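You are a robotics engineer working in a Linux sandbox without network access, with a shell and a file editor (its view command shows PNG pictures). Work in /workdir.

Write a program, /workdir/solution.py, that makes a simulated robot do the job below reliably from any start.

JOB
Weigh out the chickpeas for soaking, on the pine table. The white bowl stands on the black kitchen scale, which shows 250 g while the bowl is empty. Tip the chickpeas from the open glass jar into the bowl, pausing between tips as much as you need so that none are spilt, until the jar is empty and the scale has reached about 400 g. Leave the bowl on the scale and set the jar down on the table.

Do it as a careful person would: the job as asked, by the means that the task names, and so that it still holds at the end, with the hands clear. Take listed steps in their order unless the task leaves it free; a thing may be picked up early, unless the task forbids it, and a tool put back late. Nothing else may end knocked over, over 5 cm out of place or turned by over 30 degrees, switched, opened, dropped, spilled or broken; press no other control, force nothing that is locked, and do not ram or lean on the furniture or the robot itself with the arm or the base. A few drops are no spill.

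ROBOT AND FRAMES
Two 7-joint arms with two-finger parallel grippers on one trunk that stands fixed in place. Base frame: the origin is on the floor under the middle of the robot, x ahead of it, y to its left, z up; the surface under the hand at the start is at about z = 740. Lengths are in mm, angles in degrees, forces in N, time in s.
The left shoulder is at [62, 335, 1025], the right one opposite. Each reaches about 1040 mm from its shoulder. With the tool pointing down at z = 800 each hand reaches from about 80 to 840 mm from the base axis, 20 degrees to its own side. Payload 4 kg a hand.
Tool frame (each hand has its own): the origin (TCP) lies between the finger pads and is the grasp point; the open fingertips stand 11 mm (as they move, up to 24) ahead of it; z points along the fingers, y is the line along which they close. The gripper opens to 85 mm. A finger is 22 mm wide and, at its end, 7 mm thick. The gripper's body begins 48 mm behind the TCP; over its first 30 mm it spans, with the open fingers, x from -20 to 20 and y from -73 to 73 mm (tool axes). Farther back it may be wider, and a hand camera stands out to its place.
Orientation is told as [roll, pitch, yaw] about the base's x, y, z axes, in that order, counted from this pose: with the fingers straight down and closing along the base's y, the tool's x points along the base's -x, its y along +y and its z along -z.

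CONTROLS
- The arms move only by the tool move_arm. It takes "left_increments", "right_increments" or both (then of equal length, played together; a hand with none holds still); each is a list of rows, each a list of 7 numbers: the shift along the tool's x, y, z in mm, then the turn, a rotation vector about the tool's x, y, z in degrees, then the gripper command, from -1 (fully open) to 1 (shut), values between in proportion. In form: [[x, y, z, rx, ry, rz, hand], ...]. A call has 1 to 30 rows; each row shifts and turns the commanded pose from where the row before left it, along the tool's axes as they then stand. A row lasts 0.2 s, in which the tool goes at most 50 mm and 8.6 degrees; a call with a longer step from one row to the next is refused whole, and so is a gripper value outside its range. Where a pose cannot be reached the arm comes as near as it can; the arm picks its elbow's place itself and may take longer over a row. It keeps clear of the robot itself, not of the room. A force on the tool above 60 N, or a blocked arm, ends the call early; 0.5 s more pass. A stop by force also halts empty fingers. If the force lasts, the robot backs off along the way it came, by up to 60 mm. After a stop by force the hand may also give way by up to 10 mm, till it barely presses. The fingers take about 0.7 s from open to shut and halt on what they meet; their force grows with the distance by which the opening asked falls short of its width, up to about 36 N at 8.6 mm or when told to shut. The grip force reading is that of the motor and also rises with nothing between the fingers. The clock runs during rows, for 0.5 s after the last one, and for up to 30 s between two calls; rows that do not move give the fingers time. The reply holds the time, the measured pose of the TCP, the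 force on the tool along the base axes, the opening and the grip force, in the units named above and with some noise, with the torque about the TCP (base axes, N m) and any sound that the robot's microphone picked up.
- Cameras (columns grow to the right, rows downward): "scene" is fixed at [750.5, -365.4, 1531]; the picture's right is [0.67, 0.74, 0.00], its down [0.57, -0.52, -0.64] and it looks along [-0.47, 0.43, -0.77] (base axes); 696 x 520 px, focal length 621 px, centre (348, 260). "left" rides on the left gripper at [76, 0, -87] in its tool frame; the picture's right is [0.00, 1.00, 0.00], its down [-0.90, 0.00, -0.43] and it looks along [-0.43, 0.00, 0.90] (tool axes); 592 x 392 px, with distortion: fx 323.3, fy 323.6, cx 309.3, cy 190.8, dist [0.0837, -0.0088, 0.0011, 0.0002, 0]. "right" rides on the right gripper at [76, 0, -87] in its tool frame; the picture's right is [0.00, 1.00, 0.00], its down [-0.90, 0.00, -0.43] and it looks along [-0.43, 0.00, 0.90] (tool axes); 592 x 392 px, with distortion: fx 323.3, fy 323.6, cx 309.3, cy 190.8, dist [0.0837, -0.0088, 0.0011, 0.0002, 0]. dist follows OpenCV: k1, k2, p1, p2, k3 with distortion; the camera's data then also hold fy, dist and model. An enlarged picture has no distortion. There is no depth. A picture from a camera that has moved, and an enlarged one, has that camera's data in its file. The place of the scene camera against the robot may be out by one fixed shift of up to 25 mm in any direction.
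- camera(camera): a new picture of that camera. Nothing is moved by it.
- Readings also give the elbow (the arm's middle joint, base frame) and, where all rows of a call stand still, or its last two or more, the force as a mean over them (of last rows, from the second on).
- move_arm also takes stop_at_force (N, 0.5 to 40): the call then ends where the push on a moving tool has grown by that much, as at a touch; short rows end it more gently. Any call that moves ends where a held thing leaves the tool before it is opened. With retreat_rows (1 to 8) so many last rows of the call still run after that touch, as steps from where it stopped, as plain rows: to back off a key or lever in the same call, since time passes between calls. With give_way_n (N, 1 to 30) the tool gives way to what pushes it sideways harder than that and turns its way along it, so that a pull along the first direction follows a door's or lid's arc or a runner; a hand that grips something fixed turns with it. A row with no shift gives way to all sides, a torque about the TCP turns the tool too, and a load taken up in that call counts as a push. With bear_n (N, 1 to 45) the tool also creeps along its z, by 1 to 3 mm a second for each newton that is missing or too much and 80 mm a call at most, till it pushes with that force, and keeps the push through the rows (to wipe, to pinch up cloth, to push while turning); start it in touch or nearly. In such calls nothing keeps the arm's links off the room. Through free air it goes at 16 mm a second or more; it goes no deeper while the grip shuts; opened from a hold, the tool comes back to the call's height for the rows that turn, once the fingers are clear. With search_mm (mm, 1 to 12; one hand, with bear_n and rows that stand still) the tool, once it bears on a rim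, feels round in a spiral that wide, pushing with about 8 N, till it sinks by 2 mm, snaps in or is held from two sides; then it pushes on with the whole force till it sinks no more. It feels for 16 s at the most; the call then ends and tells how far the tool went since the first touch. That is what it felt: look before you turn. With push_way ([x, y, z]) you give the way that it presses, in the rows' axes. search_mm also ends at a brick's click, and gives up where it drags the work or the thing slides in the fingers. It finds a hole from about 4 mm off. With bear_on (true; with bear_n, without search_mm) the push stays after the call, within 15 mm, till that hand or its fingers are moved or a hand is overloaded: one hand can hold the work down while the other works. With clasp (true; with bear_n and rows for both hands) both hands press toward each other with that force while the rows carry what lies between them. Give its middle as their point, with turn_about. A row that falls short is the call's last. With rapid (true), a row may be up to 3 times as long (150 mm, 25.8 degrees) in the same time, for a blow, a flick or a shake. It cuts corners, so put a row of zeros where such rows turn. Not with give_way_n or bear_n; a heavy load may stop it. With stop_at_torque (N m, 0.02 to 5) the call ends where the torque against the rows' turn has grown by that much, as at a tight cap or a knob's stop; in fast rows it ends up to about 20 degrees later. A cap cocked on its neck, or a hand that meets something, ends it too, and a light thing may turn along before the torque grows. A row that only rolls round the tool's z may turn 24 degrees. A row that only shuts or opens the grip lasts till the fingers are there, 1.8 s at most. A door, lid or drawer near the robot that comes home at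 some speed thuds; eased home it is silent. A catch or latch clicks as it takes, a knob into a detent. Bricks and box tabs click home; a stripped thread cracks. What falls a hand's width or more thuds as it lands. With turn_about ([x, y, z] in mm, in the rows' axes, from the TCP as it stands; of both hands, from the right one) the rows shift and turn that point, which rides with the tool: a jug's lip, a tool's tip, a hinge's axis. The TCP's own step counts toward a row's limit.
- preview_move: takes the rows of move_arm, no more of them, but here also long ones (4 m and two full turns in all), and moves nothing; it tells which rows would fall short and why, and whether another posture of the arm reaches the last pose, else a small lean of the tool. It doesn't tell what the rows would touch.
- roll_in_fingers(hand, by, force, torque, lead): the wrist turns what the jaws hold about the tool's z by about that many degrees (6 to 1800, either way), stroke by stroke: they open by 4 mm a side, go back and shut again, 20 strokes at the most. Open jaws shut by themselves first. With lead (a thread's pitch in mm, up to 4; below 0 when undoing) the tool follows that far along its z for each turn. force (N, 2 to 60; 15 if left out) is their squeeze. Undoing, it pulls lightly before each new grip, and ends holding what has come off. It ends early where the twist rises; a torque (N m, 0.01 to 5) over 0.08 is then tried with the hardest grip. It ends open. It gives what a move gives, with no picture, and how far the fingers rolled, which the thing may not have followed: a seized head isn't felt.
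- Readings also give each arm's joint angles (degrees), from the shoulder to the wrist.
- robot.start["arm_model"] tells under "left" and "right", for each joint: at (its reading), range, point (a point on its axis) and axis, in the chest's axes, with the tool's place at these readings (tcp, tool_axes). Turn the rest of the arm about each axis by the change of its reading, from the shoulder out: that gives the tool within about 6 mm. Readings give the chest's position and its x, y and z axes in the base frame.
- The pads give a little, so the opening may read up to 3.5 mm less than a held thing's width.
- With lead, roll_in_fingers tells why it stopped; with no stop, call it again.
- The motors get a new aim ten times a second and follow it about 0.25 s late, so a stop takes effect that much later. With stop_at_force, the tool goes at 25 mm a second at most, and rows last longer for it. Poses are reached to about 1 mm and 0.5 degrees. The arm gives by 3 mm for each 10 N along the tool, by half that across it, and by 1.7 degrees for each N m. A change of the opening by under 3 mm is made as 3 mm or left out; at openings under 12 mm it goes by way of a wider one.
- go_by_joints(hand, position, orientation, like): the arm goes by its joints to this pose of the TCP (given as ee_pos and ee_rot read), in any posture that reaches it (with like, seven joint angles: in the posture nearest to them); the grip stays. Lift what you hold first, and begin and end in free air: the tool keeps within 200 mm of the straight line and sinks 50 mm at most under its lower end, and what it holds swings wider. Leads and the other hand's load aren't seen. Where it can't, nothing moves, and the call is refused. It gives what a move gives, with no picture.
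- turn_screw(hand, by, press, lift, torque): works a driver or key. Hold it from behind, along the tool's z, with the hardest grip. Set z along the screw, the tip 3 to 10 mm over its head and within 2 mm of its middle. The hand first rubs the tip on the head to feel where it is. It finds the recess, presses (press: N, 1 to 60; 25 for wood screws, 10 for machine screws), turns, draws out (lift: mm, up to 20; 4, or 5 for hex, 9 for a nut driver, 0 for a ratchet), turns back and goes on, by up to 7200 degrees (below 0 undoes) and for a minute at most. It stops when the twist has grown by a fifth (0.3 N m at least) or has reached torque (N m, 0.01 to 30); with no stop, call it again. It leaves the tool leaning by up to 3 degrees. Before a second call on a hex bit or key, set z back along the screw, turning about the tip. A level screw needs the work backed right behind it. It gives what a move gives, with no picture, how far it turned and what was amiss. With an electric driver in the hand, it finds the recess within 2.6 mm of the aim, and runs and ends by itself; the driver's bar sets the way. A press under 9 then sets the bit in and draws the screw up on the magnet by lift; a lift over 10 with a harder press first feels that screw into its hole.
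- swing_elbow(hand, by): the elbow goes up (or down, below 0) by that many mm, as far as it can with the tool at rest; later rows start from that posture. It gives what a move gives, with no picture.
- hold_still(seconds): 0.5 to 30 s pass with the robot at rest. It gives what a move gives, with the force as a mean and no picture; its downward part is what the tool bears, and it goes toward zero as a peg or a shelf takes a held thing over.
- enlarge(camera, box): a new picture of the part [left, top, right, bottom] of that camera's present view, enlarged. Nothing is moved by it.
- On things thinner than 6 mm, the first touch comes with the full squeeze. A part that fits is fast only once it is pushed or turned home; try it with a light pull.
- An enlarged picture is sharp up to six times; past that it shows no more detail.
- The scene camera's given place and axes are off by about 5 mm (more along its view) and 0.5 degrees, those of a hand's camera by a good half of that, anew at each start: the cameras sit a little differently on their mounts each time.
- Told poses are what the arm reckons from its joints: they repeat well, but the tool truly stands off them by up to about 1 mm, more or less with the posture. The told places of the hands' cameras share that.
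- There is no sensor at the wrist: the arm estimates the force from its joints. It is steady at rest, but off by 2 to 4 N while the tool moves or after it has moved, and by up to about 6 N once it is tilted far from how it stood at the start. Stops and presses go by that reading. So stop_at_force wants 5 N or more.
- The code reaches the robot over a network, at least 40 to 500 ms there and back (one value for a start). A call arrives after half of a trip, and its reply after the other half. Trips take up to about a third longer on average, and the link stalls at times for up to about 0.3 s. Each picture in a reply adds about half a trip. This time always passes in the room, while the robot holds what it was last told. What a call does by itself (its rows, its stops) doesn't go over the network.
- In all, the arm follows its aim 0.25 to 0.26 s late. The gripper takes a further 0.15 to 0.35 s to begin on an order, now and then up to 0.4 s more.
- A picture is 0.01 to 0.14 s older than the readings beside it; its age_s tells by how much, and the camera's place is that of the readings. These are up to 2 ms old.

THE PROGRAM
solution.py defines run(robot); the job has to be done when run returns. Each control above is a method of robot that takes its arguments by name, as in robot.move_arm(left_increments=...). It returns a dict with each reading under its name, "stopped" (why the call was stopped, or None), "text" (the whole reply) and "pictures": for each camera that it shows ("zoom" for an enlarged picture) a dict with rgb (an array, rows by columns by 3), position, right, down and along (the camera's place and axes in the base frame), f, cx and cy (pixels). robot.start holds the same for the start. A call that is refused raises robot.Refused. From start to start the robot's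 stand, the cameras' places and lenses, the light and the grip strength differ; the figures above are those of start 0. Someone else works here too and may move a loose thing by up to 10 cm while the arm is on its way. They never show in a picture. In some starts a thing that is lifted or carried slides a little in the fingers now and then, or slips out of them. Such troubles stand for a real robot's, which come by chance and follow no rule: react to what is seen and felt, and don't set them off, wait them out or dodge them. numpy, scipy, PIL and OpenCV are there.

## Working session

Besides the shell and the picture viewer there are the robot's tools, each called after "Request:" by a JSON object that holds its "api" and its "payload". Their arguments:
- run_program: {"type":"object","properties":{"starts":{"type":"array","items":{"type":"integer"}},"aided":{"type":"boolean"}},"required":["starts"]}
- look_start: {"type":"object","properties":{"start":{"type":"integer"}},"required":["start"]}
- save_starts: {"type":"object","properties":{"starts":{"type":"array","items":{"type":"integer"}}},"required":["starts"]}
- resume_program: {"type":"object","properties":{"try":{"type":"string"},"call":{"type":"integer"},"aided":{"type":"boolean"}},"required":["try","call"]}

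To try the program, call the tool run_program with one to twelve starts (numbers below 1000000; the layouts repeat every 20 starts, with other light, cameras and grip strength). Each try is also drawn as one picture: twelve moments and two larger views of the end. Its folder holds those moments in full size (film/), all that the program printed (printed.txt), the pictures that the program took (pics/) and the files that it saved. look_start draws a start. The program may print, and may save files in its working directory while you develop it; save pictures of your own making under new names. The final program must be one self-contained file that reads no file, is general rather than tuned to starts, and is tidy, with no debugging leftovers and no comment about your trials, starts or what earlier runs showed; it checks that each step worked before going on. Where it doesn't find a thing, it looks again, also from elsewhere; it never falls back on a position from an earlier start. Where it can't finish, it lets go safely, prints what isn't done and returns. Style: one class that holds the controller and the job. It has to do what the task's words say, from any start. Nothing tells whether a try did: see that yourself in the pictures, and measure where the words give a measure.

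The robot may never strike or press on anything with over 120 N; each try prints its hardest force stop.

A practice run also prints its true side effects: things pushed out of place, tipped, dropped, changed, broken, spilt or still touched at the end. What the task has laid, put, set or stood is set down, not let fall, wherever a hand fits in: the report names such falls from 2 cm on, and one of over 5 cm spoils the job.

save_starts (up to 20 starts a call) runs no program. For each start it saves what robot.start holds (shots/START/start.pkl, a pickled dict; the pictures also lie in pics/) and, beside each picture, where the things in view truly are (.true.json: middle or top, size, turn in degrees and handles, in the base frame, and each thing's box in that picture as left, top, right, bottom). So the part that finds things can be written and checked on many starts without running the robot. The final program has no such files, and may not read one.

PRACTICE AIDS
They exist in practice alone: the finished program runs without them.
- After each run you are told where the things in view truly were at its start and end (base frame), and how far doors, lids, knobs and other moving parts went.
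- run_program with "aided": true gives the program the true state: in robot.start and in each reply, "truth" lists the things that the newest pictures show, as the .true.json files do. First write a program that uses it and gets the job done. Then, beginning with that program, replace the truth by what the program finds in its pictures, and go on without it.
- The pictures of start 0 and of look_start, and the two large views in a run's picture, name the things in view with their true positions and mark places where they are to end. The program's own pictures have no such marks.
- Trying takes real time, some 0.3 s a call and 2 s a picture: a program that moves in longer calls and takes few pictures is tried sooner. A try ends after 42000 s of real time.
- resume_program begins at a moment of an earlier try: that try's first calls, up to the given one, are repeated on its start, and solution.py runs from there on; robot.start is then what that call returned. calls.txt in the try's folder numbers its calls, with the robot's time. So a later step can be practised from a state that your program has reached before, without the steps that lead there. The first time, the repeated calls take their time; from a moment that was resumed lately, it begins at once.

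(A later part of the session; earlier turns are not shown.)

```bash
cd /workdir && sed -n 290,400p solution.py
```

```text
        depth = np.maximum((points - view["position"]) @ view["along"], 1.0)
        return pixels, normal, view["f"] / depth[..., None]

    @staticmethod
    def smooth(rgb):
        return cv2.GaussianBlur(rgb.astype(np.float32), (0, 0), 0.8)

    def features(self, rgb):
        """Two measures of gold (against pine, and against grey too), and edge directions as doubled angles."""
        rgb = self.smooth(rgb)
        red, green, blue = np.moveaxis(rgb, 2, 0)
        yellow = (green - 0.62 * red - 0.38 * blue) / (red + green + 30)
        warm = 0.5 * (green - blue) / (red + green + 30) - 0.085
        layers = np.dstack([np.sqrt(rgb + 4), 40 * yellow])
        du, dv = cv2.Sobel(layers, -1, 1, 0) / 8, cv2.Sobel(layers, -1, 0, 1) / 8
        uu, vv, uv = (du * du).sum(2), (dv * dv).sum(2), (du * dv).sum(2)
        edges = np.dstack([uu - vv, 2 * uv]) / (uu + vv + 0.25)[..., None]
        return np.dstack([yellow, np.minimum(yellow, warm)]), edges

    def best_shift(self, score, span, step, rounds=4):
        """The shift within span that scores highest, found on ever finer grids, and its score."""
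        best, span, step = np.zeros(3), np.array(span, float), np.ones(3) * step
        for _ in range(rounds):
            shifts = best + self.lattice([d * np.arange(-round(s / d), round(s / d) + 1) for s, d in zip(span, step)])
            values = score(shifts)
            best, span, step = shifts[values.argmax()], np.minimum(span, step), step / 2
        return best, float(values.max())

    # ---- Finding things ----

    def calibrate(self, hand, picture):
        """Learns how far a hand's camera sits off its told place, from where it sees the open fingers."""
        position, axes = self.pose(hand)
        half_gap = np.array([0, self.state[hand + "_finger_gap"] / 2, 0])
        points, normals = [], []
        for mirror in ([1, 1, 1], [1, -1, 1]):
            for *corners, weight in FINGER_EDGES:
                corners = position + (corners + half_gap) * mirror @ axes.T
                a, b, inside = self.project(picture, corners)
                normal = (b - a)[::-1] * [-1, 1]
                points += list(np.linspace(corners[0], corners[1], weight))
                normals += [normal * np.sign(normal @ (a - inside)) / norm(normal)] * weight
        points, normals = np.array(points), np.array(normals)
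        light = np.sqrt(self.smooth(picture["rgb"])[..., 0])

        def contrast(errors, reach):
            pixels = self.project(picture, points - (errors @ axes.T)[:, None])
            rise = self.sample(light, pixels + reach * normals) - self.sample(light, pixels - reach * normals)
            return np.tanh(rise / 6).mean(-1)

        rough, _ = self.best_shift(lambda errors: contrast(errors, 2.5), (9, 9, 9), 1, rounds=1)
        fine, score = self.best_shift(lambda errors: contrast(rough + errors, 1.2), (2, 2, 2), 0.5, rounds=3)
        if score > self.camera_trust[hand]:
            self.camera_error[hand], self.camera_trust[hand] = rough + fine, score

    def round_things(self, view, height, radius, count=4):
        """The likeliest middles of a level circle at this height over the table."""
        cell = 1.5
        image, points = self.flatten(view, np.array([*SEARCH_MIDDLE, self.table + height]), 0, SEARCH_SIZE, cell)
        edges = self.features(image)[1]
        reach = int(radius / cell) + 4
        v, u = np.mgrid[-reach:reach + 1, -reach:reach + 1] * cell
        r2 = u * u + v * v + 1e-6
        band = np.exp(-(np.sqrt(r2) - radius) ** 2 / 4) / r2
        votes = cv2.filter2D(edges[..., 0], -1, band * (u * u - v * v))
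        votes += cv2.filter2D(edges[..., 1], -1, band * 2 * u * v)
        middles = []
        for _ in range(count):
            middles.append(points[np.unravel_index(votes.argmax(), votes.shape)])
            votes[norm(points - middles[-1], axis=-1) < 12] = -np.inf
        return middles

    def fit_ring(self, view, middle, axes, span, step, doubt=0.0):
        """Where near middle the jar's ring fits the picture best, and how well; span is along axes.

        Each mm along the first axis costs doubt, as a ring seen edge-on fits just as well farther off.
        """
        gold, edges = self.features(view["rgb"])
        ring = self.circle(RING_RADIUS)
        rays = (middle - view["position"]) @ axes + ring
        slope = np.arctan2(rays[:, 2], (rays * ring).sum(1) / RING_RADIUS)
        half_width = np.hypot(RING_HALF_WIDTH * np.sin(slope), RING_HALF_HEIGHT * np.cos(slope))[:, None]

        def score(shifts):
            pixels, normal, scale = self.curves(view, middle + (shifts[:, None] + ring) @ axes.T)
            doubled = np.stack([normal[..., 0] ** 2 - normal[..., 1] ** 2, 2 * normal.prod(-1)], -1)
            width, total = half_width * scale, 0
            for out in (normal, -normal):
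                on_ring = self.sample(gold, pixels + np.maximum(width - 1.8, 0) * out)
                beside = self.sample(gold, pixels + (width + 1.8) * out)
                aligned = (self.sample(edges, pixels + width * out) * doubled).sum(-1, keepdims=True)
                total += np.tanh((on_ring - beside) / 0.03) + aligned
            return total.mean(1).max(-1) / 4 - doubt * np.maximum(shifts[:, 0], 0)

        shift, quality = self.best_shift(score, span, step)
        return middle + axes @ shift, quality

    def see_jar(self, view):
        """The ring of the standing jar anywhere in a picture, or None."""
        fits = [self.fit_ring(view, middle, np.eye(3), (3, 3, 0), 1)
                for middle in self.round_things(view, RING_HEIGHT, RING_RADIUS)]
        ring, quality = max(fits, key=lambda fit: fit[1])
        return ring if quality > RING_SEEN + 0.04 else None

    def see_bowl(self, view):
        """The middle of the bowl's rim anywhere in a picture, or None; white has more blue than pine or black."""
        blue = self.smooth(view["rgb"])[..., 2].copy()

        def fit(middle):
            def score(shifts):
                pixels, normal, _ = self.curves(view, middle + shifts[:, None] + self.circle(RIM_RADIUS))
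```

View /workdir/runs/020_start34/film.png

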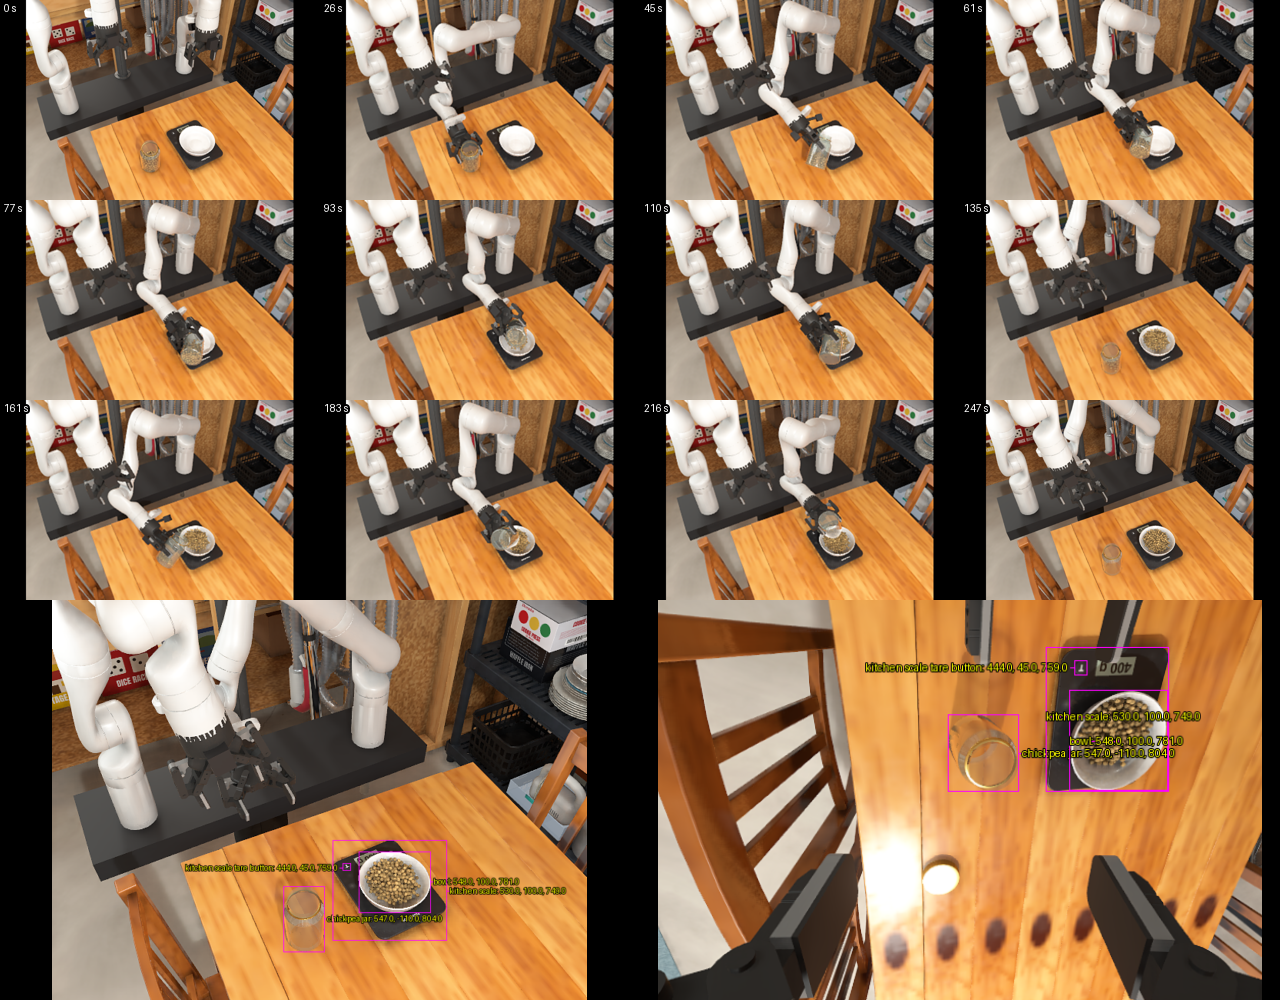

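Request:
{"api": "run_program", "payload": {"starts": [104729,250001,377702,481513,592364,613855,728946,839077,941208,57319,66190,7771]}}

```text
start 104729: the program ran to its end; ended at 158 s after 81 calls; force stops 0; side effects: none; picture: runs/021_start104729/film.png
truly, at the start (base frame, mm): chickpea jar middle [530.0, -160.0, 804.0], turned -90.0 degrees; bowl middle [548.0, 50.0, 781.0], turned -90.0 degrees; kitchen scale tare button middle [444.0, -5.0, 759.0], slid to -0.0 (shut 0.0, open 2.0); kitchen scale middle [530.0, 50.0, 749.0], turned -90.0 degrees
truly, at the end (base frame, mm): chickpea jar middle [530.0, -160.0, 804.0], turned -91.0 degrees; bowl middle [548.0, 50.0, 781.0], turned -90.0 degrees; kitchen scale tare button middle [444.0, -5.0, 759.0], slid to -0.0 (shut 0.0, open 2.0); kitchen scale middle [530.0, 50.0, 749.0], turned -90.0 degrees
truly, parts that move: kitchen scale tare button slides from 0 (shut) to 2 (open) mm: -0 at the start, -0 to -0 on the way, -0 at the end
The scale shows 250 g.
The scale shows 400 g.
Done: the chickpeas are weighed out and the empty jar stands on the table.

start 250001: the program ran to its end; ended at 164 s after 81 calls; force stops 0; side effects: none; picture: runs/021_start250001/film.png
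truly, at the start (base frame, mm): chickpea jar middle [530.0, -60.0, 804.0], turned -90.0 degrees; bowl middle [548.0, 150.0, 781.0], turned -90.0 degrees; kitchen scale tare button middle [444.0, 95.0, 759.0], slid to -0.0 (shut 0.0, open 2.0); kitchen scale middle [530.0, 150.0, 749.0], turned -90.0 degrees
truly, at the end (base frame, mm): chickpea jar middle [530.0, -60.0, 804.0], turned -90.0 degrees; bowl middle [548.0, 150.0, 781.0], turned -90.0 degrees; kitchen scale tare button middle [444.0, 95.0, 759.0], slid to -0.0 (shut 0.0, open 2.0); kitchen scale middle [530.0, 150.0, 749.0], turned -90.0 degrees
truly, parts that move: kitchen scale tare button slides from 0 (shut) to 2 (open) mm: -0 at the start, -0 to -0 on the way, -0 at the end
The scale shows 250 g.
The scale shows 400 g.
Done: the chickpeas are weighed out and the empty jar stands on the table.

start 377702: the program ran to its end; ended at 150 s after 81 calls; force stops 0; side effects: none; picture: runs/021_start377702/film.png
truly, at the start (base frame, mm): chickpea jar middle [530.0, -110.0, 804.0], turned -90.0 degrees; bowl middle [548.0, 100.0, 781.0], turned -90.0 degrees; kitchen scale tare button middle [444.0, 45.0, 759.0], slid to -0.0 (shut 0.0, open 2.0); kitchen scale middle [530.0, 100.0, 749.0], turned -90.0 degrees
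truly, at the end (base frame, mm): chickpea jar middle [530.0, -111.0, 804.0], turned -104.0 degrees; bowl middle [548.0, 100.0, 781.0], turned -90.0 degrees; kitchen scale tare button middle [444.0, 45.0, 759.0], slid to -0.0 (shut 0.0, open 2.0); kitchen scale middle [530.0, 100.0, 749.0], turned -90.0 degrees
truly, parts that move: kitchen scale tare button slides from 0 (shut) to 2 (open) mm: -0 at the start, -0 to -0 on the way, -0 at the end
The scale shows 250 g.
The scale shows 400 g.
Done: the chickpeas are weighed out and the empty jar stands on the table.

start 481513: the program ran to its end; ended at 169 s after 81 calls; force stops 0; side effects: none; picture: runs/021_start481513/film.png
truly, at the start (base frame, mm): chickpea jar middle [530.0, -60.0, 804.0], turned -90.0 degrees; bowl middle [548.0, 150.0, 781.0], turned -90.0 degrees; kitchen scale tare button middle [444.0, 95.0, 759.0], slid to -0.0 (shut 0.0, open 2.0); kitchen scale middle [530.0, 150.0, 749.0], turned -90.0 degrees
truly, at the end (base frame, mm): chickpea jar middle [534.0, -60.0, 804.0], turned -75.0 degrees; bowl middle [548.0, 150.0, 781.0], turned -90.0 degrees; kitchen scale tare button middle [444.0, 95.0, 759.0], slid to -0.0 (shut 0.0, open 2.0); kitchen scale middle [530.0, 150.0, 749.0], turned -90.0 degrees
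truly, parts that move: kitchen scale tare button slides from 0 (shut) to 2 (open) mm: -0 at the start, -0 to -0 on the way, -0 at the end
The scale shows 250 g.
The scale shows 400 g.
Done: the chickpeas are weighed out and the empty jar stands on the table.

start 592364: the program ran to its end; ended at 153 s after 81 calls; force stops 0; side effects: none; picture: runs/021_start592364/film.png
truly, at the start (base frame, mm): chickpea jar middle [530.0, -60.0, 804.0], turned -90.0 degrees; bowl middle [548.0, 150.0, 781.0], turned -90.0 degrees; kitchen scale tare button middle [444.0, 95.0, 759.0], slid to -0.0 (shut 0.0, open 2.0); kitchen scale middle [530.0, 150.0, 749.0], turned -90.0 degrees
truly, at the end (base frame, mm): chickpea jar middle [533.0, -59.0, 804.0], turned -76.0 degrees; bowl middle [548.0, 150.0, 781.0], turned -90.0 degrees; kitchen scale tare button middle [444.0, 95.0, 759.0], slid to -0.0 (shut 0.0, open 2.0); kitchen scale middle [530.0, 150.0, 749.0], turned -90.0 degrees
truly, parts that move: kitchen scale tare button slides from 0 (shut) to 2 (open) mm: -0 at the start, -0 to -0 on the way, -0 at the end
The scale shows 250 g.
The scale shows 400 g.
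Done: the chickpeas are weighed out and the empty jar stands on the table.

start 613855: the program ran to its end; ended at 146 s after 81 calls; force stops 0; side effects: none; picture: runs/021_start613855/film.png
truly, at the start (base frame, mm): chickpea jar middle [530.0, -110.0, 804.0], turned -90.0 degrees; bowl middle [548.0, 100.0, 781.0], turned -90.0 degrees; kitchen scale tare button middle [444.0, 45.0, 759.0], slid to -0.0 (shut 0.0, open 2.0); kitchen scale middle [530.0, 100.0, 749.0], turned -90.0 degrees
truly, at the end (base frame, mm): chickpea jar middle [532.0, -110.0, 804.0], turned -91.0 degrees; bowl middle [548.0, 100.0, 781.0], turned -90.0 degrees; kitchen scale tare button middle [444.0, 45.0, 759.0], slid to -0.0 (shut 0.0, open 2.0); kitchen scale middle [530.0, 100.0, 749.0], turned -90.0 degrees
truly, parts that move: kitchen scale tare button slides from 0 (shut) to 2 (open) mm: -0 at the start, -0 to -0 on the way, -0 at the end
The scale shows 250 g.
The scale shows 400 g.
Done: the chickpeas are weighed out and the empty jar stands on the table.

start 728946: the program ran to its end; ended at 154 s after 81 calls; force stops 0; side effects: none; picture: runs/021_start728946/film.png
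truly, at the start (base frame, mm): chickpea jar middle [530.0, -160.0, 804.0], turned -90.0 degrees; bowl middle [548.0, 50.0, 781.0], turned -90.0 degrees; kitchen scale tare button middle [444.0, -5.0, 759.0], slid to -0.0 (shut 0.0, open 2.0); kitchen scale middle [530.0, 50.0, 749.0], turned -90.0 degrees
truly, at the end (base frame, mm): chickpea jar middle [530.0, -160.0, 804.0], turned -90.0 degrees; bowl middle [548.0, 50.0, 781.0], turned -90.0 degrees; kitchen scale tare button middle [444.0, -5.0, 759.0], slid to -0.0 (shut 0.0, open 2.0); kitchen scale middle [530.0, 50.0, 749.0], turned -90.0 degrees
truly, parts that move: kitchen scale tare button slides from 0 (shut) to 2 (open) mm: -0 at the start, -0 to -0 on the way, -0 at the end
The scale shows 250 g.
The scale shows 400 g.
Done: the chickpeas are weighed out and the empty jar stands on the table.

start 839077: the program ran to its end; ended at 157 s after 81 calls; force stops 0; side effects: none; picture: runs/021_start839077/film.png
truly, at the start (base frame, mm): chickpea jar middle [530.0, -110.0, 804.0], turned -90.0 degrees; bowl middle [548.0, 100.0, 781.0], turned -90.0 degrees; kitchen scale tare button middle [444.0, 45.0, 759.0], slid to -0.0 (shut 0.0, open 2.0); kitchen scale middle [530.0, 100.0, 749.0], turned -90.0 degrees
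truly, at the end (base frame, mm): chickpea jar middle [533.0, -110.0, 804.0], turned -90.0 degrees; bowl middle [548.0, 100.0, 781.0], turned -90.0 degrees; kitchen scale tare button middle [444.0, 45.0, 759.0], slid to -0.0 (shut 0.0, open 2.0); kitchen scale middle [530.0, 100.0, 749.0], turned -90.0 degrees
truly, parts that move: kitchen scale tare button slides from 0 (shut) to 2 (open) mm: -0 at the start, -0 to -0 on the way, -0 at the end
The scale shows 250 g.
The scale shows 400 g.
Done: the chickpeas are weighed out and the empty jar stands on the table.

start 941208: the program ran to its end; ended at 181 s after 81 calls; force stops 0; side effects: none; picture: runs/021_start941208/film.png
truly, at the start (base frame, mm): chickpea jar middle [530.0, -110.0, 804.0], turned -90.0 degrees; bowl middle [548.0, 100.0, 781.0], turned -90.0 degrees; kitchen scale tare button middle [444.0, 45.0, 759.0], slid to -0.0 (shut 0.0, open 2.0); kitchen scale middle [530.0, 100.0, 749.0], turned -90.0 degrees
truly, at the end (base frame, mm): chickpea jar middle [532.0, -110.0, 804.0], turned -79.0 degrees; bowl middle [548.0, 100.0, 781.0], turned -90.0 degrees; kitchen scale tare button middle [444.0, 45.0, 759.0], slid to -0.0 (shut 0.0, open 2.0); kitchen scale middle [530.0, 100.0, 749.0], turned -90.0 degrees
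truly, parts that move: kitchen scale tare button slides from 0 (shut) to 2 (open) mm: -0 at the start, -0 to -0 on the way, -0 at the end
The scale shows 250 g.
The scale shows 400 g.
Done: the chickpeas are weighed out and the empty jar stands on the table.

start 57319: the program ran to its end; ended at 160 s after 81 calls; force stops 0; side effects: none; picture: runs/021_start57319/film.png
truly, at the start (base frame, mm): chickpea jar middle [530.0, -110.0, 804.0], turned -90.0 degrees; bowl middle [548.0, 100.0, 781.0], turned -90.0 degrees; kitchen scale tare button middle [444.0, 45.0, 759.0], slid to -0.0 (shut 0.0, open 2.0)
truly, at the end (base frame, mm): chickpea jar middle [533.0, -110.0, 804.0], turned -91.0 degrees; bowl middle [548.0, 100.0, 781.0], turned -90.0 degrees; kitchen scale tare button middle [444.0, 45.0, 759.0], slid to -0.0 (shut 0.0, open 2.0); kitchen scale middle [530.0, 100.0, 749.0], turned -90.0 degrees
truly, parts that move: kitchen scale tare button slides from 0 (shut) to 2 (open) mm: -0 at the start, -0 to -0 on the way, -0 at the end
The scale shows 250 g.
The scale shows 400 g.
Done: the chickpeas are weighed out and the empty jar stands on the table.

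start 66190: the program ran to its end; ended at 163 s after 81 calls; force stops 0; side effects: none; picture: runs/021_start66190/film.png
truly, at the start (base frame, mm): chickpea jar middle [530.0, -60.0, 804.0], turned -90.0 degrees; bowl middle [548.0, 150.0, 781.0], turned -90.0 degrees; kitchen scale middle [530.0, 150.0, 749.0], turned -90.0 degrees; kitchen scale tare button middle [444.0, 95.0, 759.0], slid to -0.0 (shut 0.0, open 2.0)
truly, at the end (base frame, mm): chickpea jar middle [531.0, -60.0, 804.0], turned -105.0 degrees; bowl middle [548.0, 150.0, 781.0], turned -90.0 degrees; kitchen scale tare button middle [444.0, 95.0, 759.0], slid to -0.0 (shut 0.0, open 2.0); kitchen scale middle [530.0, 150.0, 749.0], turned -90.0 degrees
truly, parts that move: kitchen scale tare button slides from 0 (shut) to 2 (open) mm: -0 at the start, -0 to -0 on the way, -0 at the end
The scale shows 250 g.
The scale shows 400 g.
Done: the chickpeas are weighed out and the empty jar stands on the table.

start 7771: the program ran to its end; ended at 170 s after 81 calls; force stops 0; side effects: none; picture: runs/021_start7771/film.png
truly, at the start (base frame, mm): chickpea jar middle [530.0, -110.0, 804.0], turned -90.0 degrees; bowl middle [548.0, 100.0, 781.0], turned -90.0 degrees; kitchen scale tare button middle [444.0, 45.0, 759.0], slid to -0.0 (shut 0.0, open 2.0); kitchen scale middle [530.0, 100.0, 749.0], turned -90.0 degrees
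truly, at the end (base frame, mm): chickpea jar middle [529.0, -110.0, 804.0], turned -90.0 degrees; bowl middle [548.0, 100.0, 781.0], turned -90.0 degrees; kitchen scale tare button middle [444.0, 45.0, 759.0], slid to -0.0 (shut 0.0, open 2.0); kitchen scale middle [530.0, 100.0, 749.0], turned -90.0 degrees
truly, parts that move: kitchen scale tare button slides from 0 (shut) to 2 (open) mm: -0 at the start, -0 to -0 on the way, -0 at the end
The scale shows 250 g.
The scale shows 400 g.
Done: the chickpeas are weighed out and the empty jar stands on the table.
```

```bash
cd /workdir && ls runs/020_start32/film runs/021_start7771/film; ls runs/021_start7771/pics | tail -12; for d in runs/020_* runs/021_*; do cmp -s $d/solution.py solution.py || echo "differs $d"; done; python3 - <<'E'
import glob, cv2, numpy as np
dirs = sorted(glob.glob('runs/020_*')) + sorted(glob.glob('runs/021_*'))
import json
tiles=[]
for d in dirs:
    p = sorted(glob.glob(d+'/pics/*_right.png'))[-1]
    im = cv2.imread(p)
    z = cv2.imread(sorted(glob.glob(d+'/pics/*_zoom.png'))[-1])
    t = cv2.resize(im[20:220,240:520], (420,300), interpolation=cv2.INTER_CUBIC)
    t[-70:, :100] = cv2.resize(cv2.rotate(z, cv2.ROTATE_180), (100,70), interpolation=cv2.INTER_AREA)
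    cv2.putText(t, d.split('start')[1], (5,20), 0, 0.7, (255,0,0), 2)
    tiles.append(t)
for k in range(2):
    T=tiles[12*k:12*k+12]
    cv2.imwrite(f'dev/final_ends_{k}.png', np.vstack([np.hstack(T[i:i+4]) for i in range(0,12,4)]))
E
```

```text
runs/020_start32/film:
00_0s.png
01_22s.png
02_34s.png
03_44s.png
04_60s.png
05_71s.png
06_89s.png
07_100s.png
08_111s.png
09_129s.png
10_152s.png
11_168s.png

runs/021_start7771/film:
00_0s.png
01_22s.png
02_33s.png
03_44s.png
04_59s.png
05_71s.png
06_89s.png
07_100s.png
08_112s.png
09_130s.png
10_153s.png
11_170s.png
092_left.json
092_left.png
094_left.json
094_left.png
099_left.json
099_left.png
100_right.json
100_right.png
101_zoom.json
101_zoom.png
103_right.json
103_right.png
```

View /workdir/dev/final_ends_0.png

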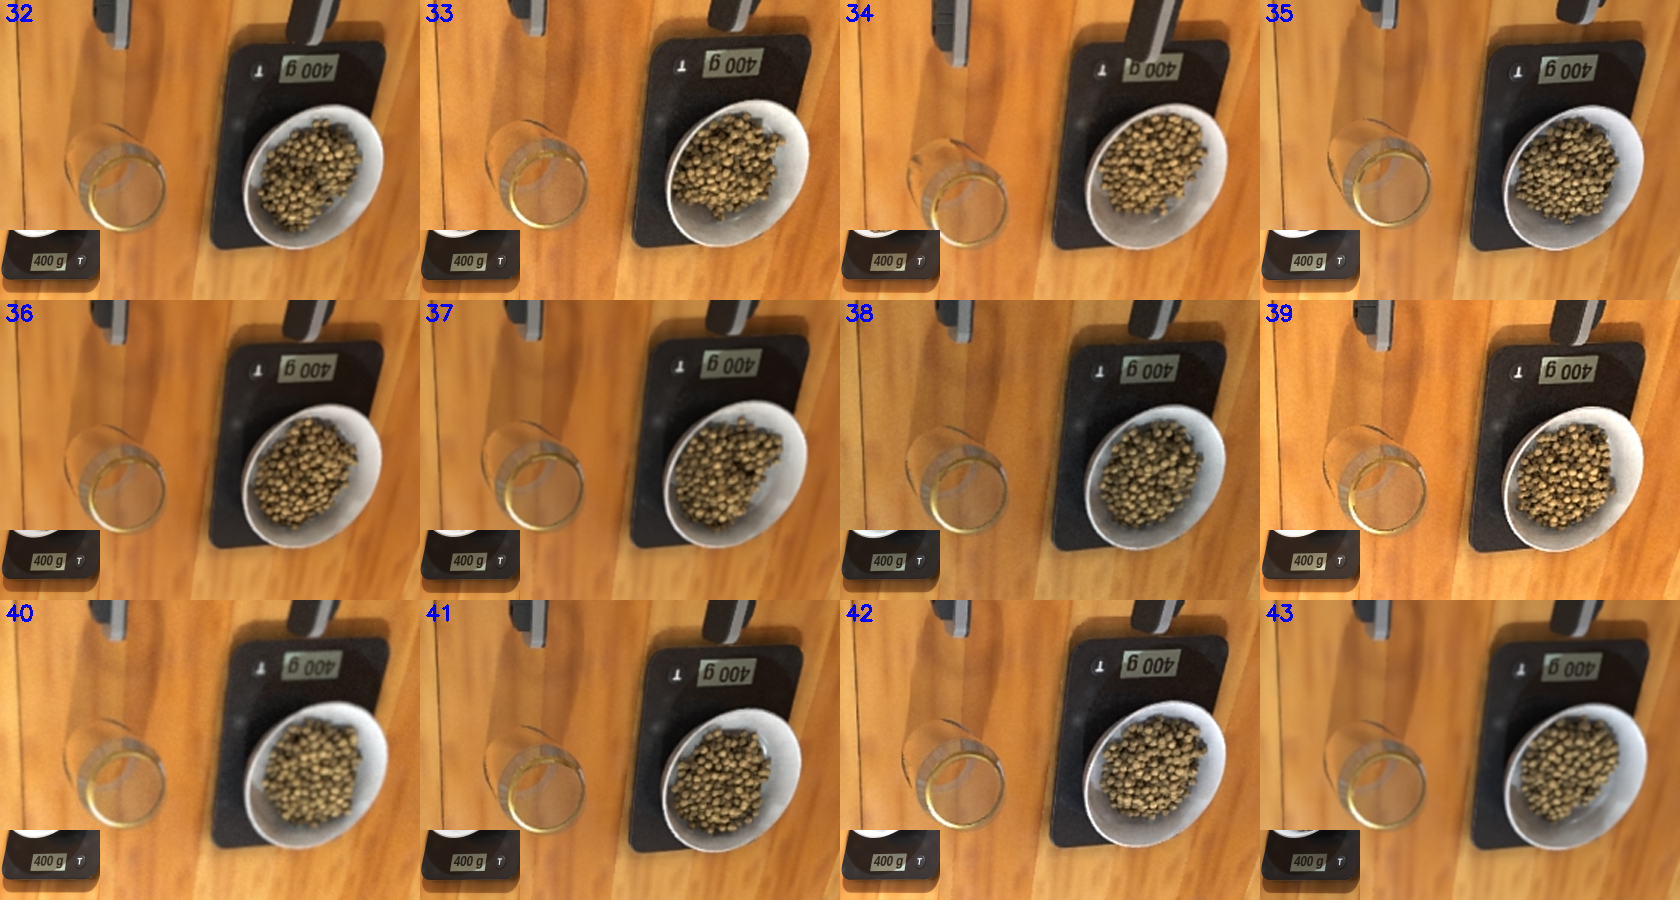

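View /workdir/dev/final_ends_1.png

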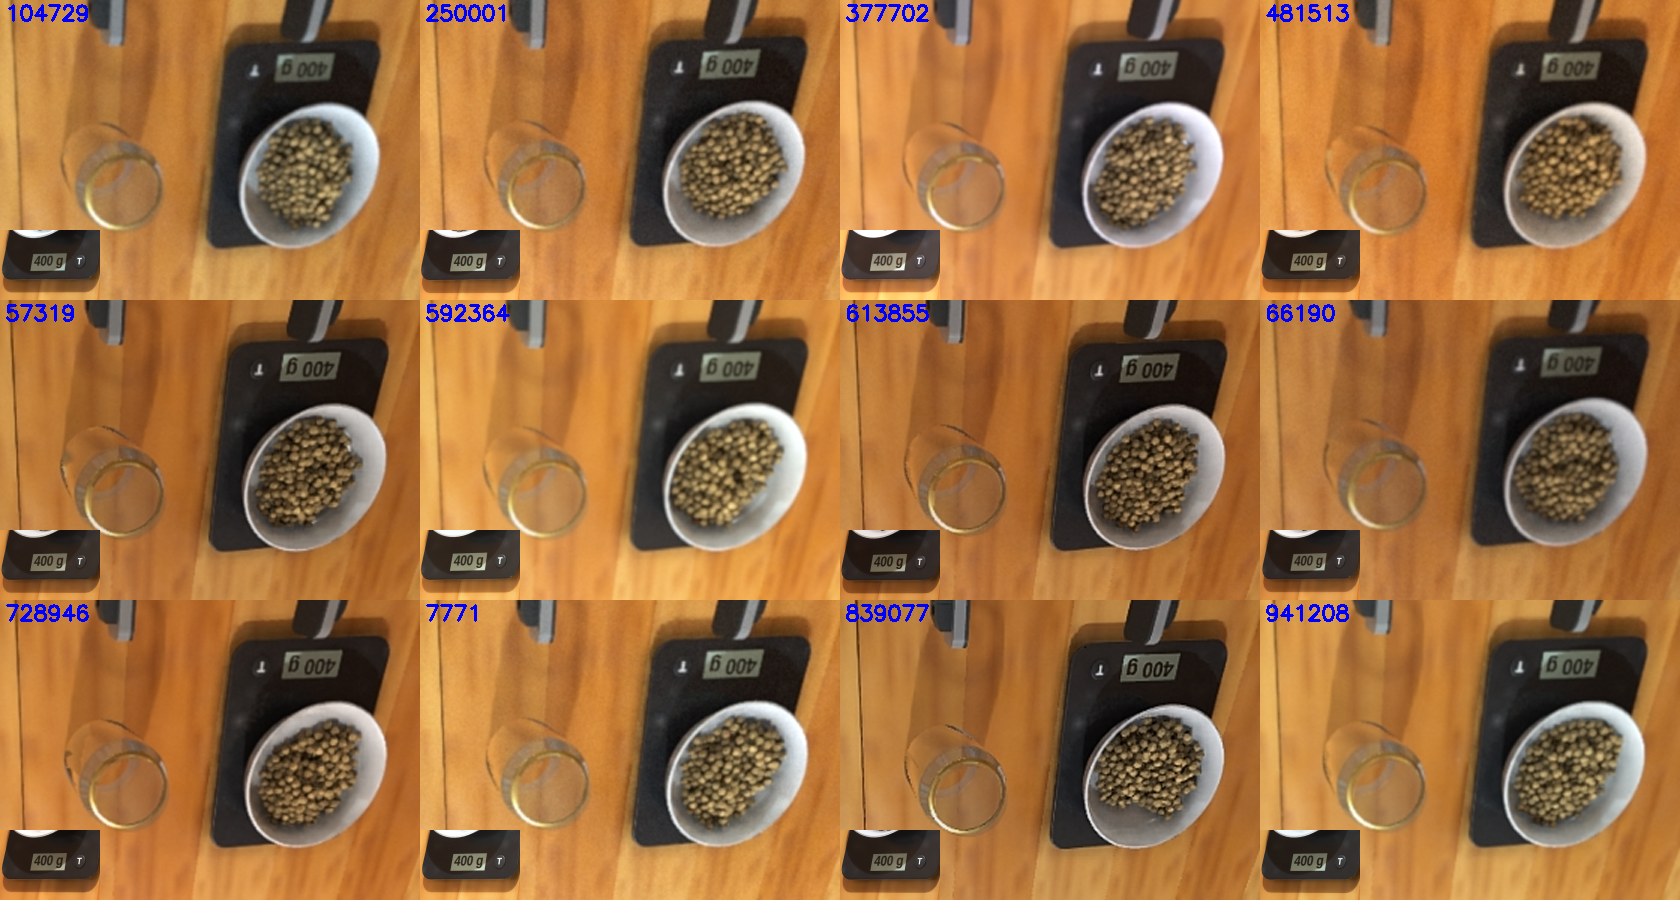

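Request:
{"api": "run_program", "payload": {"starts": [118244,203587,331066,446921,507330,689413,764598,852775,990152,12345,48806,3099]}}

```text
start 118244: the program ran to its end; ended at 150 s after 81 calls; force stops 0; side effects: none; picture: runs/022_start118244/film.png
truly, at the start (base frame, mm): chickpea jar middle [530.0, -60.0, 804.0], turned -90.0 degrees; bowl middle [548.0, 150.0, 781.0], turned -90.0 degrees; kitchen scale middle [530.0, 150.0, 749.0], turned -90.0 degrees; kitchen scale tare button middle [444.0, 95.0, 759.0], slid to -0.0 (shut 0.0, open 2.0)
truly, at the end (base frame, mm): chickpea jar middle [534.0, -60.0, 804.0], turned -90.0 degrees; bowl middle [548.0, 150.0, 781.0], turned -90.0 degrees; kitchen scale tare button middle [444.0, 95.0, 759.0], slid to -0.0 (shut 0.0, open 2.0); kitchen scale middle [530.0, 150.0, 749.0], turned -90.0 degrees
truly, parts that move: kitchen scale tare button slides from 0 (shut) to 2 (open) mm: -0 at the start, -0 to -0 on the way, -0 at the end
The scale shows 250 g.
The scale shows 400 g.
Done: the chickpeas are weighed out and the empty jar stands on the table.

start 203587: the program ran to its end; ended at 145 s after 81 calls; force stops 0; side effects: none; picture: runs/022_start203587/film.png
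truly, at the start (base frame, mm): chickpea jar middle [530.0, -60.0, 804.0], turned -90.0 degrees; bowl middle [548.0, 150.0, 781.0], turned -90.0 degrees; kitchen scale tare button middle [444.0, 95.0, 759.0], slid to -0.0 (shut 0.0, open 2.0); kitchen scale middle [530.0, 150.0, 749.0], turned -90.0 degrees
truly, at the end (base frame, mm): chickpea jar middle [530.0, -60.0, 804.0], turned -78.0 degrees; bowl middle [548.0, 150.0, 781.0], turned -90.0 degrees; kitchen scale tare button middle [444.0, 95.0, 759.0], slid to -0.0 (shut 0.0, open 2.0); kitchen scale middle [530.0, 150.0, 749.0], turned -90.0 degrees
truly, parts that move: kitchen scale tare button slides from 0 (shut) to 2 (open) mm: -0 at the start, -0 to -0 on the way, -0 at the end
The scale shows 250 g.
The scale shows 400 g.
Done: the chickpeas are weighed out and the empty jar stands on the table.

start 331066: the program ran to its end; ended at 154 s after 81 calls; force stops 0; side effects: none; picture: runs/022_start331066/film.png
truly, at the start (base frame, mm): chickpea jar middle [530.0, -160.0, 804.0], turned -90.0 degrees; bowl middle [548.0, 50.0, 781.0], turned -90.0 degrees; kitchen scale tare button middle [444.0, -5.0, 759.0], slid to -0.0 (shut 0.0, open 2.0); kitchen scale middle [530.0, 50.0, 749.0], turned -90.0 degrees
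truly, at the end (base frame, mm): chickpea jar middle [530.0, -160.0, 804.0], turned -90.0 degrees; bowl middle [548.0, 50.0, 781.0], turned -90.0 degrees; kitchen scale tare button middle [444.0, -5.0, 759.0], slid to -0.0 (shut 0.0, open 2.0); kitchen scale middle [530.0, 50.0, 749.0], turned -90.0 degrees
truly, parts that move: kitchen scale tare button slides from 0 (shut) to 2 (open) mm: -0 at the start, -0 to -0 on the way, -0 at the end
The scale shows 250 g.
The scale shows 400 g.
Done: the chickpeas are weighed out and the empty jar stands on the table.

start 446921: the program ran to its end; ended at 149 s after 81 calls; force stops 0; side effects: none; picture: runs/022_start446921/film.png
truly, at the start (base frame, mm): chickpea jar middle [530.0, -60.0, 804.0], turned -90.0 degrees; bowl middle [548.0, 150.0, 781.0], turned -90.0 degrees; kitchen scale tare button middle [444.0, 95.0, 759.0], slid to -0.0 (shut 0.0, open 2.0); kitchen scale middle [530.0, 150.0, 749.0], turned -90.0 degrees
truly, at the end (base frame, mm): chickpea jar middle [530.0, -59.0, 804.0], turned -90.0 degrees; bowl middle [548.0, 150.0, 781.0], turned -90.0 degrees; kitchen scale tare button middle [444.0, 95.0, 759.0], slid to -0.0 (shut 0.0, open 2.0); kitchen scale middle [530.0, 150.0, 749.0], turned -90.0 degrees
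truly, parts that move: kitchen scale tare button slides from 0 (shut) to 2 (open) mm: -0 at the start, -0 to -0 on the way, -0 at the end
The scale shows 250 g.
The scale shows 400 g.
Done: the chickpeas are weighed out and the empty jar stands on the table.

start 507330: the program ran to its end; ended at 168 s after 81 calls; force stops 0; side effects: none; picture: runs/022_start507330/film.png
truly, at the start (base frame, mm): chickpea jar middle [530.0, -60.0, 804.0], turned -90.0 degrees; bowl middle [548.0, 150.0, 781.0], turned -90.0 degrees; kitchen scale tare button middle [444.0, 95.0, 759.0], slid to -0.0 (shut 0.0, open 2.0); kitchen scale middle [530.0, 150.0, 749.0], turned -90.0 degrees
truly, at the end (base frame, mm): chickpea jar middle [530.0, -60.0, 804.0], turned -90.0 degrees; bowl middle [548.0, 150.0, 781.0], turned -90.0 degrees; kitchen scale tare button middle [444.0, 95.0, 759.0], slid to -0.0 (shut 0.0, open 2.0); kitchen scale middle [530.0, 150.0, 749.0], turned -90.0 degrees
truly, parts that move: kitchen scale tare button slides from 0 (shut) to 2 (open) mm: -0 at the start, -0 to -0 on the way, -0 at the end
The scale shows 250 g.
The scale shows 400 g.
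Done: the chickpeas are weighed out and the empty jar stands on the table.

start 689413: the program ran to its end; ended at 176 s after 81 calls; force stops 0; side effects: none; picture: runs/022_start689413/film.png
truly, at the start (base frame, mm): chickpea jar middle [530.0, -60.0, 804.0], turned -90.0 degrees; bowl middle [548.0, 150.0, 781.0], turned -90.0 degrees; kitchen scale tare button middle [444.0, 95.0, 759.0], slid to -0.0 (shut 0.0, open 2.0); kitchen scale middle [530.0, 150.0, 749.0], turned -90.0 degrees
truly, at the end (base frame, mm): chickpea jar middle [534.0, -59.0, 804.0], turned -90.0 degrees; bowl middle [548.0, 150.0, 781.0], turned -90.0 degrees; kitchen scale tare button middle [444.0, 95.0, 759.0], slid to -0.0 (shut 0.0, open 2.0); kitchen scale middle [530.0, 150.0, 749.0], turned -90.0 degrees
truly, parts that move: kitchen scale tare button slides from 0 (shut) to 2 (open) mm: -0 at the start, -0 to -0 on the way, -0 at the end
The scale shows 250 g.
The scale shows 400 g.
Done: the chickpeas are weighed out and the empty jar stands on the table.

start 764598: the program ran to its end; ended at 145 s after 82 calls; force stops 0; side effects: none; picture: runs/022_start764598/film.png
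truly, at the start (base frame, mm): chickpea jar middle [530.0, -110.0, 804.0], turned -90.0 degrees; bowl middle [548.0, 100.0, 781.0], turned -90.0 degrees; kitchen scale tare button middle [444.0, 45.0, 759.0], slid to -0.0 (shut 0.0, open 2.0); kitchen scale middle [530.0, 100.0, 749.0], turned -90.0 degrees
truly, at the end (base frame, mm): chickpea jar middle [533.0, -110.0, 804.0], turned -76.0 degrees; bowl middle [548.0, 100.0, 781.0], turned -90.0 degrees; kitchen scale tare button middle [444.0, 45.0, 759.0], slid to -0.0 (shut 0.0, open 2.0); kitchen scale middle [530.0, 100.0, 749.0], turned -90.0 degrees
truly, parts that move: kitchen scale tare button slides from 0 (shut) to 2 (open) mm: -0 at the start, -0 to -0 on the way, -0 at the end
The scale shows 250 g.
The scale shows 400 g.
Done: the chickpeas are weighed out and the empty jar stands on the table.

start 852775: the program ran to its end; ended at 220 s after 128 calls; force stops 0; side effects: none; picture: runs/022_start852775/film.png
truly, at the start (base frame, mm): chickpea jar middle [530.0, -110.0, 804.0], turned -90.0 degrees; bowl middle [548.0, 100.0, 781.0], turned -90.0 degrees; kitchen scale tare button middle [444.0, 45.0, 759.0], slid to -0.0 (shut 0.0, open 2.0); kitchen scale middle [530.0, 100.0, 749.0], turned -90.0 degrees
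truly, at the end (base frame, mm): chickpea jar middle [524.0, -107.0, 804.0], turned -76.0 degrees; bowl middle [548.0, 100.0, 781.0], turned -90.0 degrees; kitchen scale tare button middle [444.0, 45.0, 759.0], slid to -0.0 (shut 0.0, open 2.0); kitchen scale middle [530.0, 100.0, 749.0], turned -90.0 degrees
truly, parts that move: kitchen scale tare button slides from 0 (shut) to 2 (open) mm: -0 at the start, -0 to -0 on the way, -0 at the end
The scale shows 250 g.
Broken off: the jar has shifted too far in the fingers.
The scale shows 250 g.
The scale shows 400 g.
Done: the chickpeas are weighed out and the empty jar stands on the table.

start 990152: the program ran to its end; ended at 148 s after 81 calls; force stops 0; side effects: none; picture: runs/022_start990152/film.png
truly, at the start (base frame, mm): chickpea jar middle [530.0, -160.0, 804.0], turned -90.0 degrees; bowl middle [548.0, 50.0, 781.0], turned -90.0 degrees; kitchen scale tare button middle [444.0, -5.0, 759.0], slid to -0.0 (shut 0.0, open 2.0); kitchen scale middle [530.0, 50.0, 749.0], turned -90.0 degrees
truly, at the end (base frame, mm): chickpea jar middle [531.0, -160.0, 804.0], turned -91.0 degrees; bowl middle [548.0, 50.0, 781.0], turned -90.0 degrees; kitchen scale tare button middle [444.0, -5.0, 759.0], slid to -0.0 (shut 0.0, open 2.0); kitchen scale middle [530.0, 50.0, 749.0], turned -90.0 degrees
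truly, parts that move: kitchen scale tare button slides from 0 (shut) to 2 (open) mm: -0 at the start, -0 to -0 on the way, -0 at the end
The scale shows 250 g.
The scale shows 400 g.
Done: the chickpeas are weighed out and the empty jar stands on the table.

start 12345: the program ran to its end; ended at 165 s after 81 calls; force stops 0; side effects: none; picture: runs/022_start12345/film.png
truly, at the start (base frame, mm): chickpea jar middle [530.0, -110.0, 804.0], turned -90.0 degrees; bowl middle [548.0, 100.0, 781.0], turned -90.0 degrees; kitchen scale tare button middle [444.0, 45.0, 759.0], slid to -0.0 (shut 0.0, open 2.0); kitchen scale middle [530.0, 100.0, 749.0], turned -90.0 degrees
truly, at the end (base frame, mm): chickpea jar middle [534.0, -110.0, 804.0], turned -104.0 degrees; bowl middle [548.0, 100.0, 781.0], turned -90.0 degrees; kitchen scale tare button middle [444.0, 45.0, 759.0], slid to -0.0 (shut 0.0, open 2.0); kitchen scale middle [530.0, 100.0, 749.0], turned -90.0 degrees
truly, parts that move: kitchen scale tare button slides from 0 (shut) to 2 (open) mm: -0 at the start, -0 to -0 on the way, -0 at the end
The scale shows 250 g.
The scale shows 400 g.
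Done: the chickpeas are weighed out and the empty jar stands on the table.

start 48806: the program ran to its end; ended at 145 s after 82 calls; force stops 0; side effects: none; picture: runs/022_start48806/film.png
truly, at the start (base frame, mm): chickpea jar middle [530.0, -160.0, 804.0], turned -90.0 degrees; bowl middle [548.0, 50.0, 781.0], turned -90.0 degrees; kitchen scale tare button middle [444.0, -5.0, 759.0], slid to -0.0 (shut 0.0, open 2.0); kitchen scale middle [530.0, 50.0, 749.0], turned -90.0 degrees
truly, at the end (base frame, mm): chickpea jar middle [536.0, -160.0, 804.0], turned -90.0 degrees; bowl middle [548.0, 50.0, 781.0], turned -90.0 degrees; kitchen scale tare button middle [444.0, -5.0, 759.0], slid to -0.0 (shut 0.0, open 2.0); kitchen scale middle [530.0, 50.0, 749.0], turned -90.0 degrees
truly, parts that move: kitchen scale tare button slides from 0 (shut) to 2 (open) mm: -0 at the start, -0 to -0 on the way, -0 at the end
The scale shows 250 g.
The scale shows 400 g.
Done: the chickpeas are weighed out and the empty jar stands on the table.

start 3099: the program ran to its end; ended at 148 s after 81 calls; force stops 0; side effects: none; picture: runs/022_start3099/film.png
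truly, at the start (base frame, mm): chickpea jar middle [530.0, -110.0, 804.0], turned -90.0 degrees; bowl middle [548.0, 100.0, 781.0], turned -90.0 degrees; kitchen scale tare button middle [444.0, 45.0, 759.0], slid to -0.0 (shut 0.0, open 2.0); kitchen scale middle [530.0, 100.0, 749.0], turned -90.0 degrees
truly, at the end (base frame, mm): chickpea jar middle [531.0, -110.0, 804.0], turned -90.0 degrees; bowl middle [548.0, 100.0, 781.0], turned -90.0 degrees; kitchen scale tare button middle [444.0, 45.0, 759.0], slid to -0.0 (shut 0.0, open 2.0); kitchen scale middle [530.0, 100.0, 749.0], turned -90.0 degrees
truly, parts that move: kitchen scale tare button slides from 0 (shut) to 2 (open) mm: -0 at the start, -0 to -0 on the way, -0 at the end
The scale shows 250 g.
The scale shows 400 g.
Done: the chickpeas are weighed out and the empty jar stands on the table.
```

```bash
cd /workdir && for d in runs/022_*; do cmp -s $d/solution.py solution.py || echo "differs $d"; done; python3 - <<'E'
import glob, cv2, numpy as np
tiles=[]
for d in sorted(glob.glob('runs/022_*')):
    im = cv2.imread(sorted(glob.glob(d+'/pics/*_right.png'))[-1])
    z = cv2.imread(sorted(glob.glob(d+'/pics/*_zoom.png'))[-1])
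    t = cv2.resize(im[20:220,240:520], (420,300), interpolation=cv2.INTER_CUBIC)
    t[-70:, :100] = cv2.resize(cv2.rotate(z, cv2.ROTATE_180), (100,70), interpolation=cv2.INTER_AREA)
    cv2.putText(t, d.split('start')[1], (5,20), 0, 0.7, (255,0,0), 2)
    tiles.append(t)
cv2.imwrite('dev/final_ends_2.png', np.vstack([np.hstack(tiles[i:i+4]) for i in range(0,12,4)]))
E
grep -c "Broken off" runs/02[012]_*/printed.txt | grep -v ":0"; grep -nE "open\(|pickle|truth|import " solution.py
```

```text
runs/020_start34/printed.txt:1
runs/020_start35/printed.txt:2
runs/022_start852775/printed.txt:1
7:from itertools import cycle, product
9:import cv2
10:import numpy as np
11:from numpy.linalg import norm
12:from scipy.spatial.transform import Rotation
```

View /workdir/dev/final_ends_2.png

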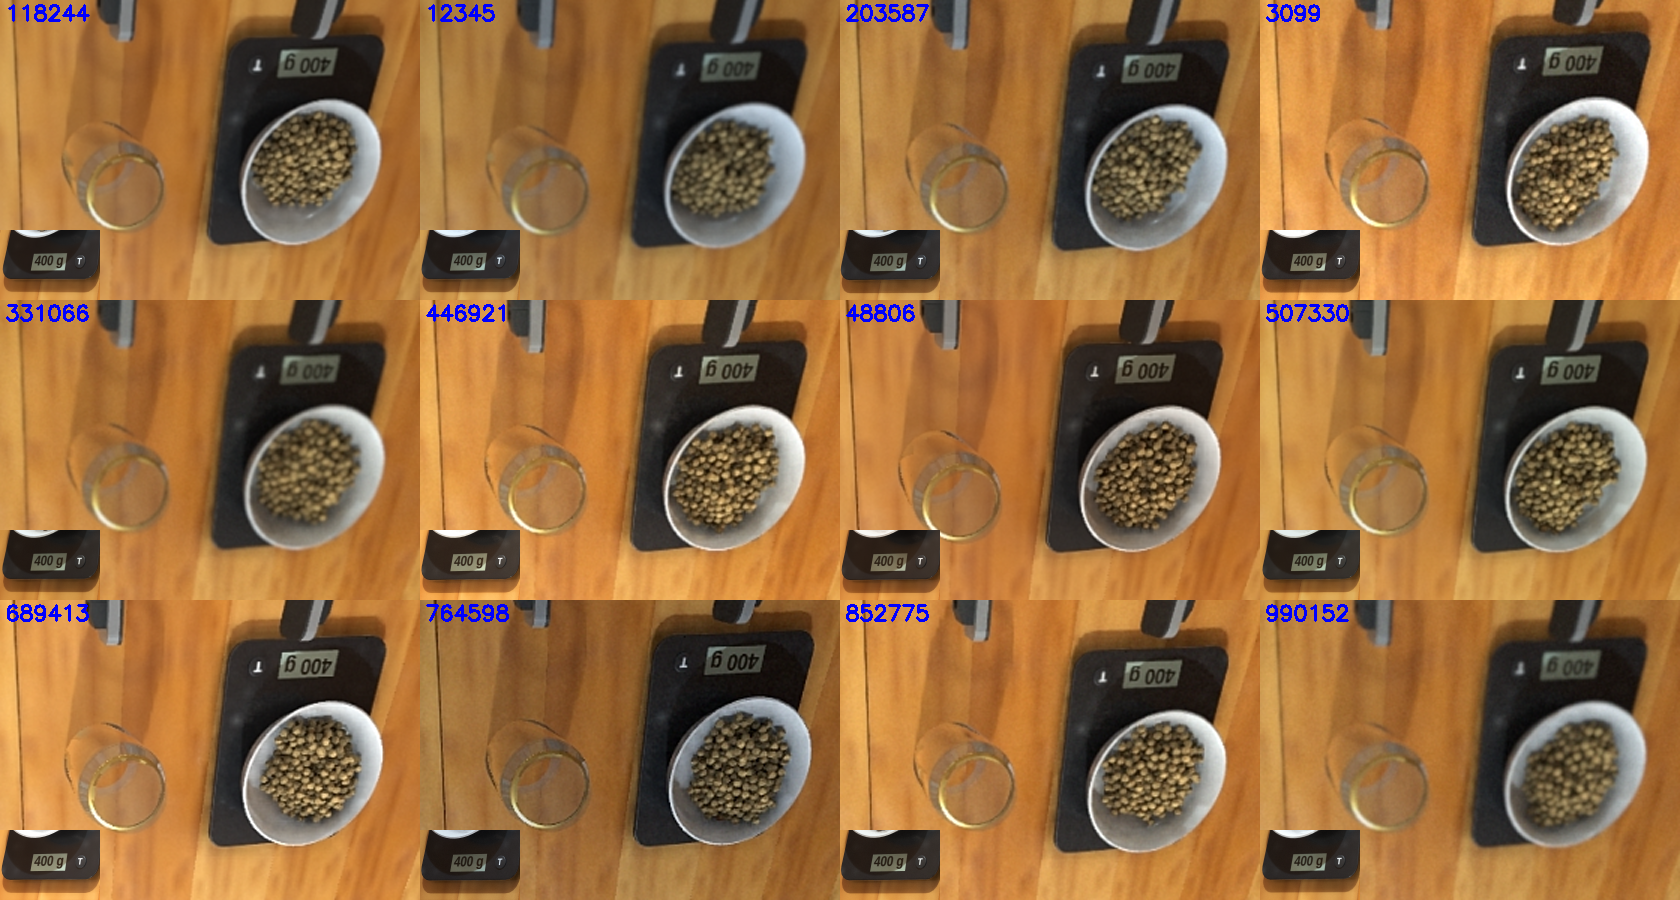

